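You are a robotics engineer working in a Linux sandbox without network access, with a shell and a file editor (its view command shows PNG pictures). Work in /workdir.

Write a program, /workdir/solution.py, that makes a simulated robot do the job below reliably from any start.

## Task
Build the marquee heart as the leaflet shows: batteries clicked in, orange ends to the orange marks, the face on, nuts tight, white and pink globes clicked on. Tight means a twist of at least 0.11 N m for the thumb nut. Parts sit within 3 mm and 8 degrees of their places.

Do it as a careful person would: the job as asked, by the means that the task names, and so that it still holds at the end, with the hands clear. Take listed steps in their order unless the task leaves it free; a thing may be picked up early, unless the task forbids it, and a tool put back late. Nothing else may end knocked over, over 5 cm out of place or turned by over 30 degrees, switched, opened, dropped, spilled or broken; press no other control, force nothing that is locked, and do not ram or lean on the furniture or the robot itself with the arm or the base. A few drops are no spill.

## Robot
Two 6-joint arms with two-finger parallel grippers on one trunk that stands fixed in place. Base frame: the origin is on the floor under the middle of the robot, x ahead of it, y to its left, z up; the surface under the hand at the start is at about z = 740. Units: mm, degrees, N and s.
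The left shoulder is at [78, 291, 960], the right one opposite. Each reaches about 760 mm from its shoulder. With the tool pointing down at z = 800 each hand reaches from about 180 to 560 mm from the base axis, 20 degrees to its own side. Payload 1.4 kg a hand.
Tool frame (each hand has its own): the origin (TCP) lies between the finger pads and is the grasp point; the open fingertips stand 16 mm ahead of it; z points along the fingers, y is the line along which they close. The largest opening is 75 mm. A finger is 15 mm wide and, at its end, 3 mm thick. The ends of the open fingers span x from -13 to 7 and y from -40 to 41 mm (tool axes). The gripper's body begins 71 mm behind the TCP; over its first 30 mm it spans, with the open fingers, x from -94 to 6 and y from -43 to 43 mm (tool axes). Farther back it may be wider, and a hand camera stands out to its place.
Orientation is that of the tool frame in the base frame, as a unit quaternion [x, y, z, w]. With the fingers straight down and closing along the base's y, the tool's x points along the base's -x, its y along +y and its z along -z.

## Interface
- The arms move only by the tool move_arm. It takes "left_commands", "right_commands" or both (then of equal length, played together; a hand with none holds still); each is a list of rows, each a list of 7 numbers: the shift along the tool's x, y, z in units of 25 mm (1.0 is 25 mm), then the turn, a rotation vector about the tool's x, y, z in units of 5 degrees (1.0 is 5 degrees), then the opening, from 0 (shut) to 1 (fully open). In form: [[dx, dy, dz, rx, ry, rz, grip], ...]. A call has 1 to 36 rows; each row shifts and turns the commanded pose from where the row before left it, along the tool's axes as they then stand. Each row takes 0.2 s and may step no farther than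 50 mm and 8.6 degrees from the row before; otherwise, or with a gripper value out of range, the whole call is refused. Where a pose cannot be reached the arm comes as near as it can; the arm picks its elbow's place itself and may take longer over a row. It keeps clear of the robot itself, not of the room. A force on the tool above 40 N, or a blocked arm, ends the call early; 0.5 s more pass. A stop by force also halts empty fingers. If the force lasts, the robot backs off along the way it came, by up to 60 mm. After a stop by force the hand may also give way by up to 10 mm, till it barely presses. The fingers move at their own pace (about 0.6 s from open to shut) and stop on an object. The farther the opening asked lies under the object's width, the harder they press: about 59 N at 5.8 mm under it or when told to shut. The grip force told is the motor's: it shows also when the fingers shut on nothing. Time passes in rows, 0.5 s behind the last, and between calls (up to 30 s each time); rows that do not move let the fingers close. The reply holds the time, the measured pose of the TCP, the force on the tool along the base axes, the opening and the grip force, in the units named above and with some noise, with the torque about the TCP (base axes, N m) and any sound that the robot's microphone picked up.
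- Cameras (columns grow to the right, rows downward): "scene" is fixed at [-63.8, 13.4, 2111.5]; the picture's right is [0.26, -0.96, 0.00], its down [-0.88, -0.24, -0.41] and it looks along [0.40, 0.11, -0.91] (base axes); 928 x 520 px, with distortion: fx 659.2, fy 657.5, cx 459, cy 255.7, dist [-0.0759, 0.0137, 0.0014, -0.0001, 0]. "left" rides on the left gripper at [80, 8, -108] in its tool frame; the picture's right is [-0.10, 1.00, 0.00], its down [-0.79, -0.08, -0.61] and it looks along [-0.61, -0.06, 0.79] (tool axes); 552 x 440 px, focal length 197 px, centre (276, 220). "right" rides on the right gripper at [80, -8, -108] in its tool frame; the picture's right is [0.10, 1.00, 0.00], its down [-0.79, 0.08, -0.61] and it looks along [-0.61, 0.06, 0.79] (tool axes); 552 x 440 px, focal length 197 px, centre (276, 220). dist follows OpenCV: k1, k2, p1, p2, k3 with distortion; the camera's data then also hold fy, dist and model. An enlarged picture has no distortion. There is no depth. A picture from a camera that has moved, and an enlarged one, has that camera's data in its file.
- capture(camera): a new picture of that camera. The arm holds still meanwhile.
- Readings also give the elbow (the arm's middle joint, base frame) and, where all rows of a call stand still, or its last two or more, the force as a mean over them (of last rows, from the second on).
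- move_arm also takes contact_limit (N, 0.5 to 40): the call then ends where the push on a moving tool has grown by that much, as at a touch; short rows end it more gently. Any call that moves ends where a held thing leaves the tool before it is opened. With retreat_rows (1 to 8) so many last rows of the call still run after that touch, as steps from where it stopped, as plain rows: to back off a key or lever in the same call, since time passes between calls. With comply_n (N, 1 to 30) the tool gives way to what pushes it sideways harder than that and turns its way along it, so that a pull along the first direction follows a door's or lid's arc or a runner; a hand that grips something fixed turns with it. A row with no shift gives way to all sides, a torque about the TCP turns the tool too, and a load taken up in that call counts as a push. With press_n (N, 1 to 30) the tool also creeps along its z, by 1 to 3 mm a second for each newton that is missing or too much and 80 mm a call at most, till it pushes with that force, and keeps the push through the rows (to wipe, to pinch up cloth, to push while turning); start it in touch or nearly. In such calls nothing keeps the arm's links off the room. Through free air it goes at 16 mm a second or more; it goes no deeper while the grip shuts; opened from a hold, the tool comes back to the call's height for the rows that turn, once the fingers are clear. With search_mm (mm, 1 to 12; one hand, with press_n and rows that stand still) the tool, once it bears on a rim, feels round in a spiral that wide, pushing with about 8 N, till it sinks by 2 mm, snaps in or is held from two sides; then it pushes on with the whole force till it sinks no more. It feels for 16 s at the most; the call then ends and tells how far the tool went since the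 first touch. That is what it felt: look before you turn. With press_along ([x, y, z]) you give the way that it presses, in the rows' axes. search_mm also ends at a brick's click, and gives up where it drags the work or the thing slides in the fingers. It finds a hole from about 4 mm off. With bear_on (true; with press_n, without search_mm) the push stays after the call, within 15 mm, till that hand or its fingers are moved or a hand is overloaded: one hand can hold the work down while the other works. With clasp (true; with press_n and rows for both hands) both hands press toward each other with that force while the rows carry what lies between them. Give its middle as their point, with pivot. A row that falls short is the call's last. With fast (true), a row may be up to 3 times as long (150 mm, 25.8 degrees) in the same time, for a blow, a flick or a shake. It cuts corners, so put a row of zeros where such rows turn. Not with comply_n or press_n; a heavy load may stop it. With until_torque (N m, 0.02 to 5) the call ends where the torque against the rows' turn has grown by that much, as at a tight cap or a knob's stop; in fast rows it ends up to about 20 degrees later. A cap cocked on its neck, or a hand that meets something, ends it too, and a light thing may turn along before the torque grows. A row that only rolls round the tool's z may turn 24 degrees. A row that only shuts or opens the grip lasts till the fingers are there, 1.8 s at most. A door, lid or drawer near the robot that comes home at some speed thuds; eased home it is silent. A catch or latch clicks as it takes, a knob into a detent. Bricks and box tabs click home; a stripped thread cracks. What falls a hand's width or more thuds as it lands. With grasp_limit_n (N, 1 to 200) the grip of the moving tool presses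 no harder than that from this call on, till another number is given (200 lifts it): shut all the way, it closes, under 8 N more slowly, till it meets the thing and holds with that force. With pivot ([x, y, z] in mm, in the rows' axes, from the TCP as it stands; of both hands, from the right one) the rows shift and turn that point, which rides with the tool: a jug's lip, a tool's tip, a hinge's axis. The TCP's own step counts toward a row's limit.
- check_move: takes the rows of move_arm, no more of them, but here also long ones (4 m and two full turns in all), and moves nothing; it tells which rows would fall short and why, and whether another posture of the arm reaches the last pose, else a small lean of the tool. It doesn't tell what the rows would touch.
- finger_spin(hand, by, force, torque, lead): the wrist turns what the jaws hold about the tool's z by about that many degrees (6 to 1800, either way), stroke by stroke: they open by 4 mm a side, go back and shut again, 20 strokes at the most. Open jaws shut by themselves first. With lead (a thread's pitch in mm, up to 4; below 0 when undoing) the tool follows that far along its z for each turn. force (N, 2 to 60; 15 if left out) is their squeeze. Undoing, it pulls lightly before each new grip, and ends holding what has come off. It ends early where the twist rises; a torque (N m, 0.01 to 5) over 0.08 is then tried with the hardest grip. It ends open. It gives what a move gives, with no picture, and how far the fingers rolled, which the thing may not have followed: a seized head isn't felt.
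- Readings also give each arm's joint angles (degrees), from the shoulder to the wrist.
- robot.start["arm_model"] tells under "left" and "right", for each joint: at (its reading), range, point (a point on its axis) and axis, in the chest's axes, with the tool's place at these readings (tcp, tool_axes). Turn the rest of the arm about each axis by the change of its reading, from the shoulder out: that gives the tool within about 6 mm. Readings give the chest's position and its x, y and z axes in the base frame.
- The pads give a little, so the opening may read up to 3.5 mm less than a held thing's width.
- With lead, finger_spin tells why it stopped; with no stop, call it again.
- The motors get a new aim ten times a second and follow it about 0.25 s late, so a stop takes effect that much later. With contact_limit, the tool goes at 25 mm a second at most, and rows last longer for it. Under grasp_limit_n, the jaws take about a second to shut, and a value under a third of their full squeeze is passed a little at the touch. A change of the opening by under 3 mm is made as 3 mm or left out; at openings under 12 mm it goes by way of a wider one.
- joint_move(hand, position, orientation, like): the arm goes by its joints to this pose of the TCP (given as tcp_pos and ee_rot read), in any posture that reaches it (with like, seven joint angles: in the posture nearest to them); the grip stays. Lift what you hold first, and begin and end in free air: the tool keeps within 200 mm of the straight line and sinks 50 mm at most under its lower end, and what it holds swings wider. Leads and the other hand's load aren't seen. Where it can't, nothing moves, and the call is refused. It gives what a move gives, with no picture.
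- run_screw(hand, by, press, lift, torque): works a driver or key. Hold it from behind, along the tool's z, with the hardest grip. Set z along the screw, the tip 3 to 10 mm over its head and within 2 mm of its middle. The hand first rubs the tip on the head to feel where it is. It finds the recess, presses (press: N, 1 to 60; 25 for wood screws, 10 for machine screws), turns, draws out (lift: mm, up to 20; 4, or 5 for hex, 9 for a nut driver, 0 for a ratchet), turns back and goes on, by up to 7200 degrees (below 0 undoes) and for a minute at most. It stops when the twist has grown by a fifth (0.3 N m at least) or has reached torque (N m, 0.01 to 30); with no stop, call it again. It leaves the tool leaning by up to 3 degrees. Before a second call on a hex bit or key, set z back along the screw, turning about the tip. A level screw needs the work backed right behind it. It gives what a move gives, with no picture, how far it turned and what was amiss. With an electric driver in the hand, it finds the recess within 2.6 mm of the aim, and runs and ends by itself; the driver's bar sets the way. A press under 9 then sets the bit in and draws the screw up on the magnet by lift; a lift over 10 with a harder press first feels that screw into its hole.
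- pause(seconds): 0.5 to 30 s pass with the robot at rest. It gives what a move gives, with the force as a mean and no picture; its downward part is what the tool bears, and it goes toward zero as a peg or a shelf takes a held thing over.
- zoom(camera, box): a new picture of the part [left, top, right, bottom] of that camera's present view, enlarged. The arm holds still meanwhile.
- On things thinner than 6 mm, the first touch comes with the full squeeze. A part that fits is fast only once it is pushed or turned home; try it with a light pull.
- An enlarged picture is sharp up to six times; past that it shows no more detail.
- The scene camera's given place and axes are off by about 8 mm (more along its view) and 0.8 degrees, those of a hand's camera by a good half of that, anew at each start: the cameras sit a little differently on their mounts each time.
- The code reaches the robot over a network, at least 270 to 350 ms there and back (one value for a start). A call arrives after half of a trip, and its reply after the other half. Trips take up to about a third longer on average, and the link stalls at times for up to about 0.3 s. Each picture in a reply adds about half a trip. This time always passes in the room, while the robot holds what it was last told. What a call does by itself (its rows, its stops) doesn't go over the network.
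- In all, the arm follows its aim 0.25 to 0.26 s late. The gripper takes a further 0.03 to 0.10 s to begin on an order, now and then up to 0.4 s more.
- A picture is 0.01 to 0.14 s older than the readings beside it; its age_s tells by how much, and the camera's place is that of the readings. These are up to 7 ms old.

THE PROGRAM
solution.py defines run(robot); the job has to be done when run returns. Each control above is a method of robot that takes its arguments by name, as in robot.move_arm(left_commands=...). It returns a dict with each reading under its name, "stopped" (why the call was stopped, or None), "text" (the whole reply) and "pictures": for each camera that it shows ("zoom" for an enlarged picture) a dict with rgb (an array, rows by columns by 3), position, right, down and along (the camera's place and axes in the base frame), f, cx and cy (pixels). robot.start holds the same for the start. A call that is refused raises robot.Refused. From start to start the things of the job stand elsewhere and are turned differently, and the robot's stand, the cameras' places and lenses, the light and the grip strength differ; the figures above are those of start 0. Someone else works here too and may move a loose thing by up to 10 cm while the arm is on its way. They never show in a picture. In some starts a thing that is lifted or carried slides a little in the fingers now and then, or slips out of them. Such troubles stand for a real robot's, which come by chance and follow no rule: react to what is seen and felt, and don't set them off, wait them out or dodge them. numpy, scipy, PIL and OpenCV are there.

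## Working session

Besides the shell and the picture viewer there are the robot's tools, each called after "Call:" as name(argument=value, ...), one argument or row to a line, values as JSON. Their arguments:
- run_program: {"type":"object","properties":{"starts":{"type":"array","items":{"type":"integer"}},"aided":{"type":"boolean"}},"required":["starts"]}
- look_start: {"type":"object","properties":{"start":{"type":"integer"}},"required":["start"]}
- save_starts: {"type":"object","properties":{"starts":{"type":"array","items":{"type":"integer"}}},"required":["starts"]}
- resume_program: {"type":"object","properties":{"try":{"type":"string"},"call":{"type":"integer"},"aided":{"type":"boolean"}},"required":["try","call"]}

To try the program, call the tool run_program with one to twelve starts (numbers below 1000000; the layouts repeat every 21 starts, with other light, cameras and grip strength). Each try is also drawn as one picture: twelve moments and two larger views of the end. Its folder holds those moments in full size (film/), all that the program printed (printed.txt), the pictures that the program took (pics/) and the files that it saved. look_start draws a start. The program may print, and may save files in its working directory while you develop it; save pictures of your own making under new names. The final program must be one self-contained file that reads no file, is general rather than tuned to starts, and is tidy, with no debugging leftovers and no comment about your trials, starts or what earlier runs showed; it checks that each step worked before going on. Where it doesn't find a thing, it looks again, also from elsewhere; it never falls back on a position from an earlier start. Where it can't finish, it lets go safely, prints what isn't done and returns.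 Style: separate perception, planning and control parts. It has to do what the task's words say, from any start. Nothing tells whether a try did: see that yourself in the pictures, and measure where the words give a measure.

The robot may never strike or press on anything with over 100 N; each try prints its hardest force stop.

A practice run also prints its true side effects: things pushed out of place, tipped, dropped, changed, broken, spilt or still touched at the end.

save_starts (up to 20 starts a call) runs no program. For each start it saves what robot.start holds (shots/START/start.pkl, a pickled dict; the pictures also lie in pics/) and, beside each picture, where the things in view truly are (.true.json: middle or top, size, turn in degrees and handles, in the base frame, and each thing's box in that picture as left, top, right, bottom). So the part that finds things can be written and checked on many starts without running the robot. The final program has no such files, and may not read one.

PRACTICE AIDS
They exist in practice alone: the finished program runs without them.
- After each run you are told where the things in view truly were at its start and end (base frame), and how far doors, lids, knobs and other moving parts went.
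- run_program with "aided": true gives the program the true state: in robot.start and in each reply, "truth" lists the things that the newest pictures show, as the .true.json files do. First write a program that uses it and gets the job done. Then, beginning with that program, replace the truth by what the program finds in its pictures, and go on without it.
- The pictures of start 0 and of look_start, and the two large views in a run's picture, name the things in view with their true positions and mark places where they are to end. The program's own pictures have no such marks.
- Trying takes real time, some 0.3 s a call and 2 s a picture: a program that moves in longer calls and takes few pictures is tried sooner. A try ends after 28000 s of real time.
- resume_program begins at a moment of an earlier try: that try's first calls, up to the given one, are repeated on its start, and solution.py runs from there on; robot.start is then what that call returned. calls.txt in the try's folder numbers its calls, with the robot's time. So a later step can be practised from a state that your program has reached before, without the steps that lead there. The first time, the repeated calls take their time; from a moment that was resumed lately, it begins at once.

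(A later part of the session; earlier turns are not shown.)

View /tmp/m.png

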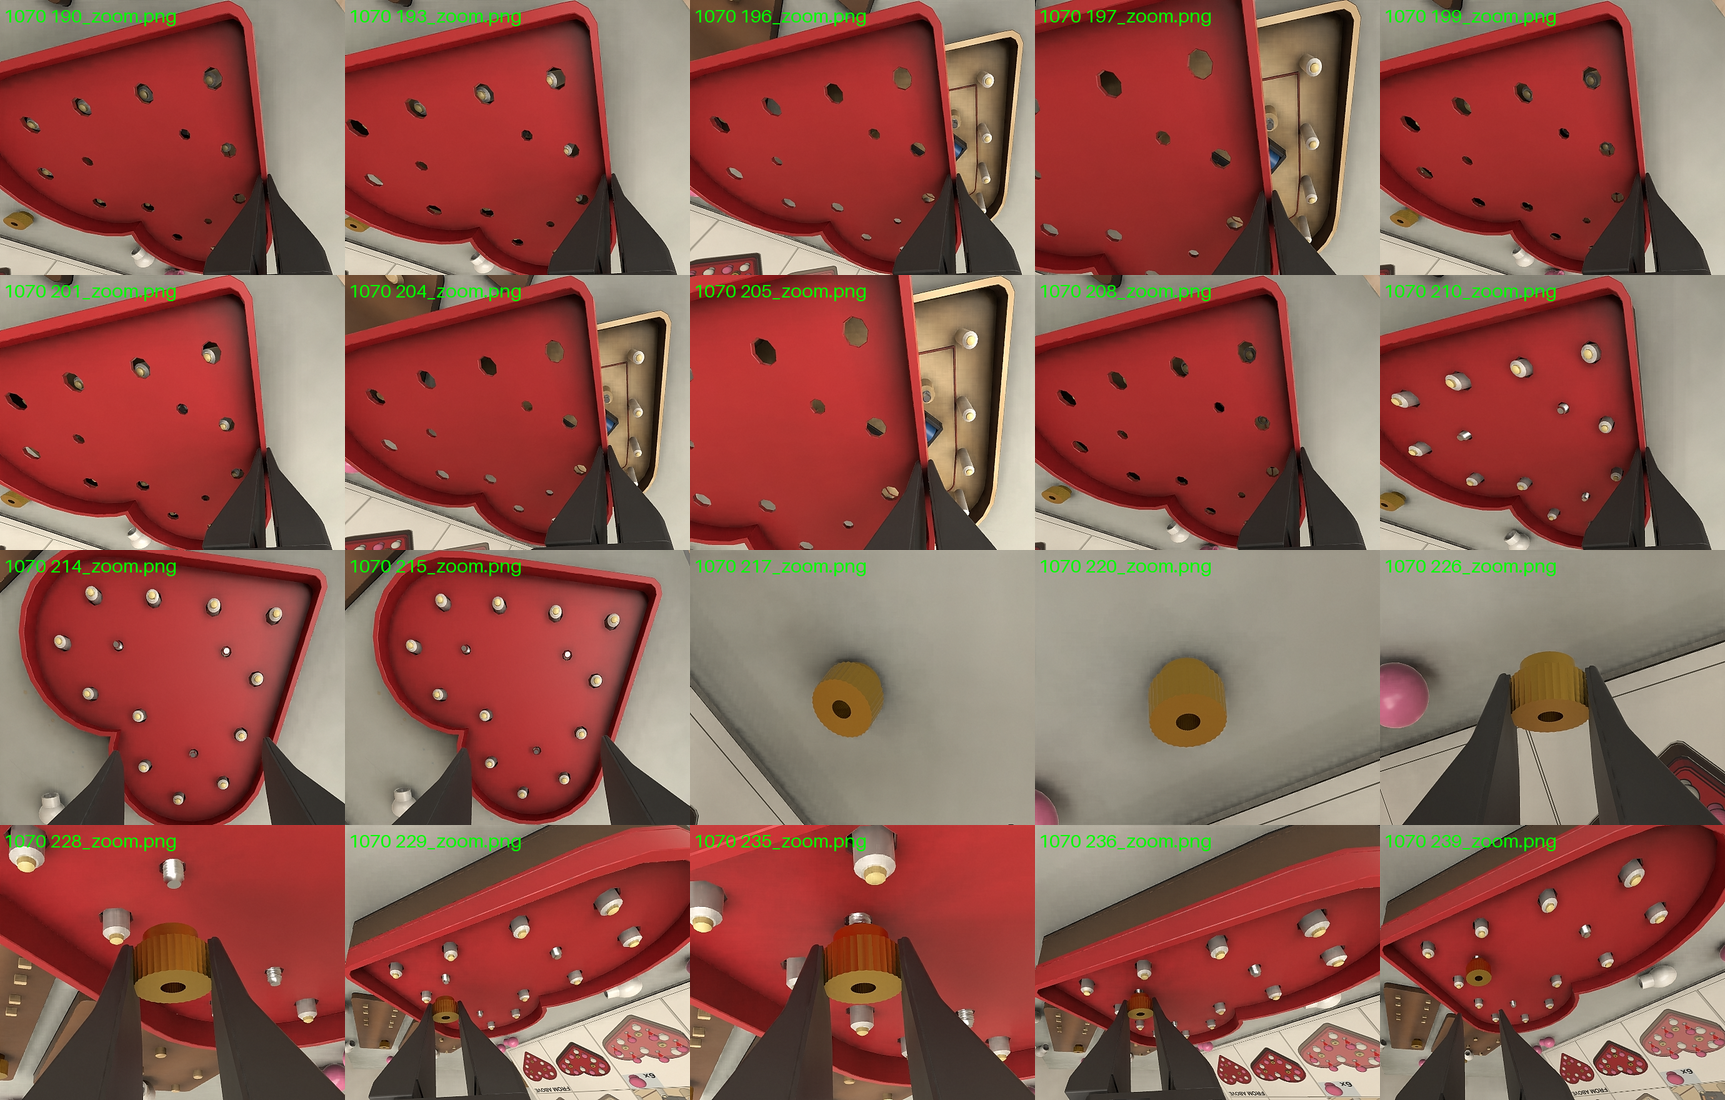

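```bash
cd /workdir; md5sum solution.py runs/037_start*/solution.py | cut -c1-32 | sort | uniq -c; grep -n -i -E "open\(|pickle|truth|dbg|debug|todo|np\.load|imread|time\.sleep|start [0-9]|earlier run|trial" solution.py; grep -n "^import\|^from\|print(" solution.py; awk 'length>120' solution.py | wc -l; python3 -m py_compile solution.py && echo compiles
```

```text
     13 c8d44fb861883022856200975f14f435
6:from contextlib import suppress
7:from dataclasses import dataclass, field, replace
8:from functools import cache
9:from itertools import product
11:import cv2
12:import numpy as np
13:from scipy import ndimage
14:from scipy.optimize import least_squares
15:from scipy.spatial.transform import Rotation
858:def footprint(heart):
918:        spare = table & (distance_from(footprint(self.box) | footprint(self.face)) > 14)
2022:                print(f"{name}: {failure}")
2242:            print(f"Giving up: {failure}")
2244:    print("Not done: " + ", ".join(undone) if undone else "The heart is built.")
0
compiles
```

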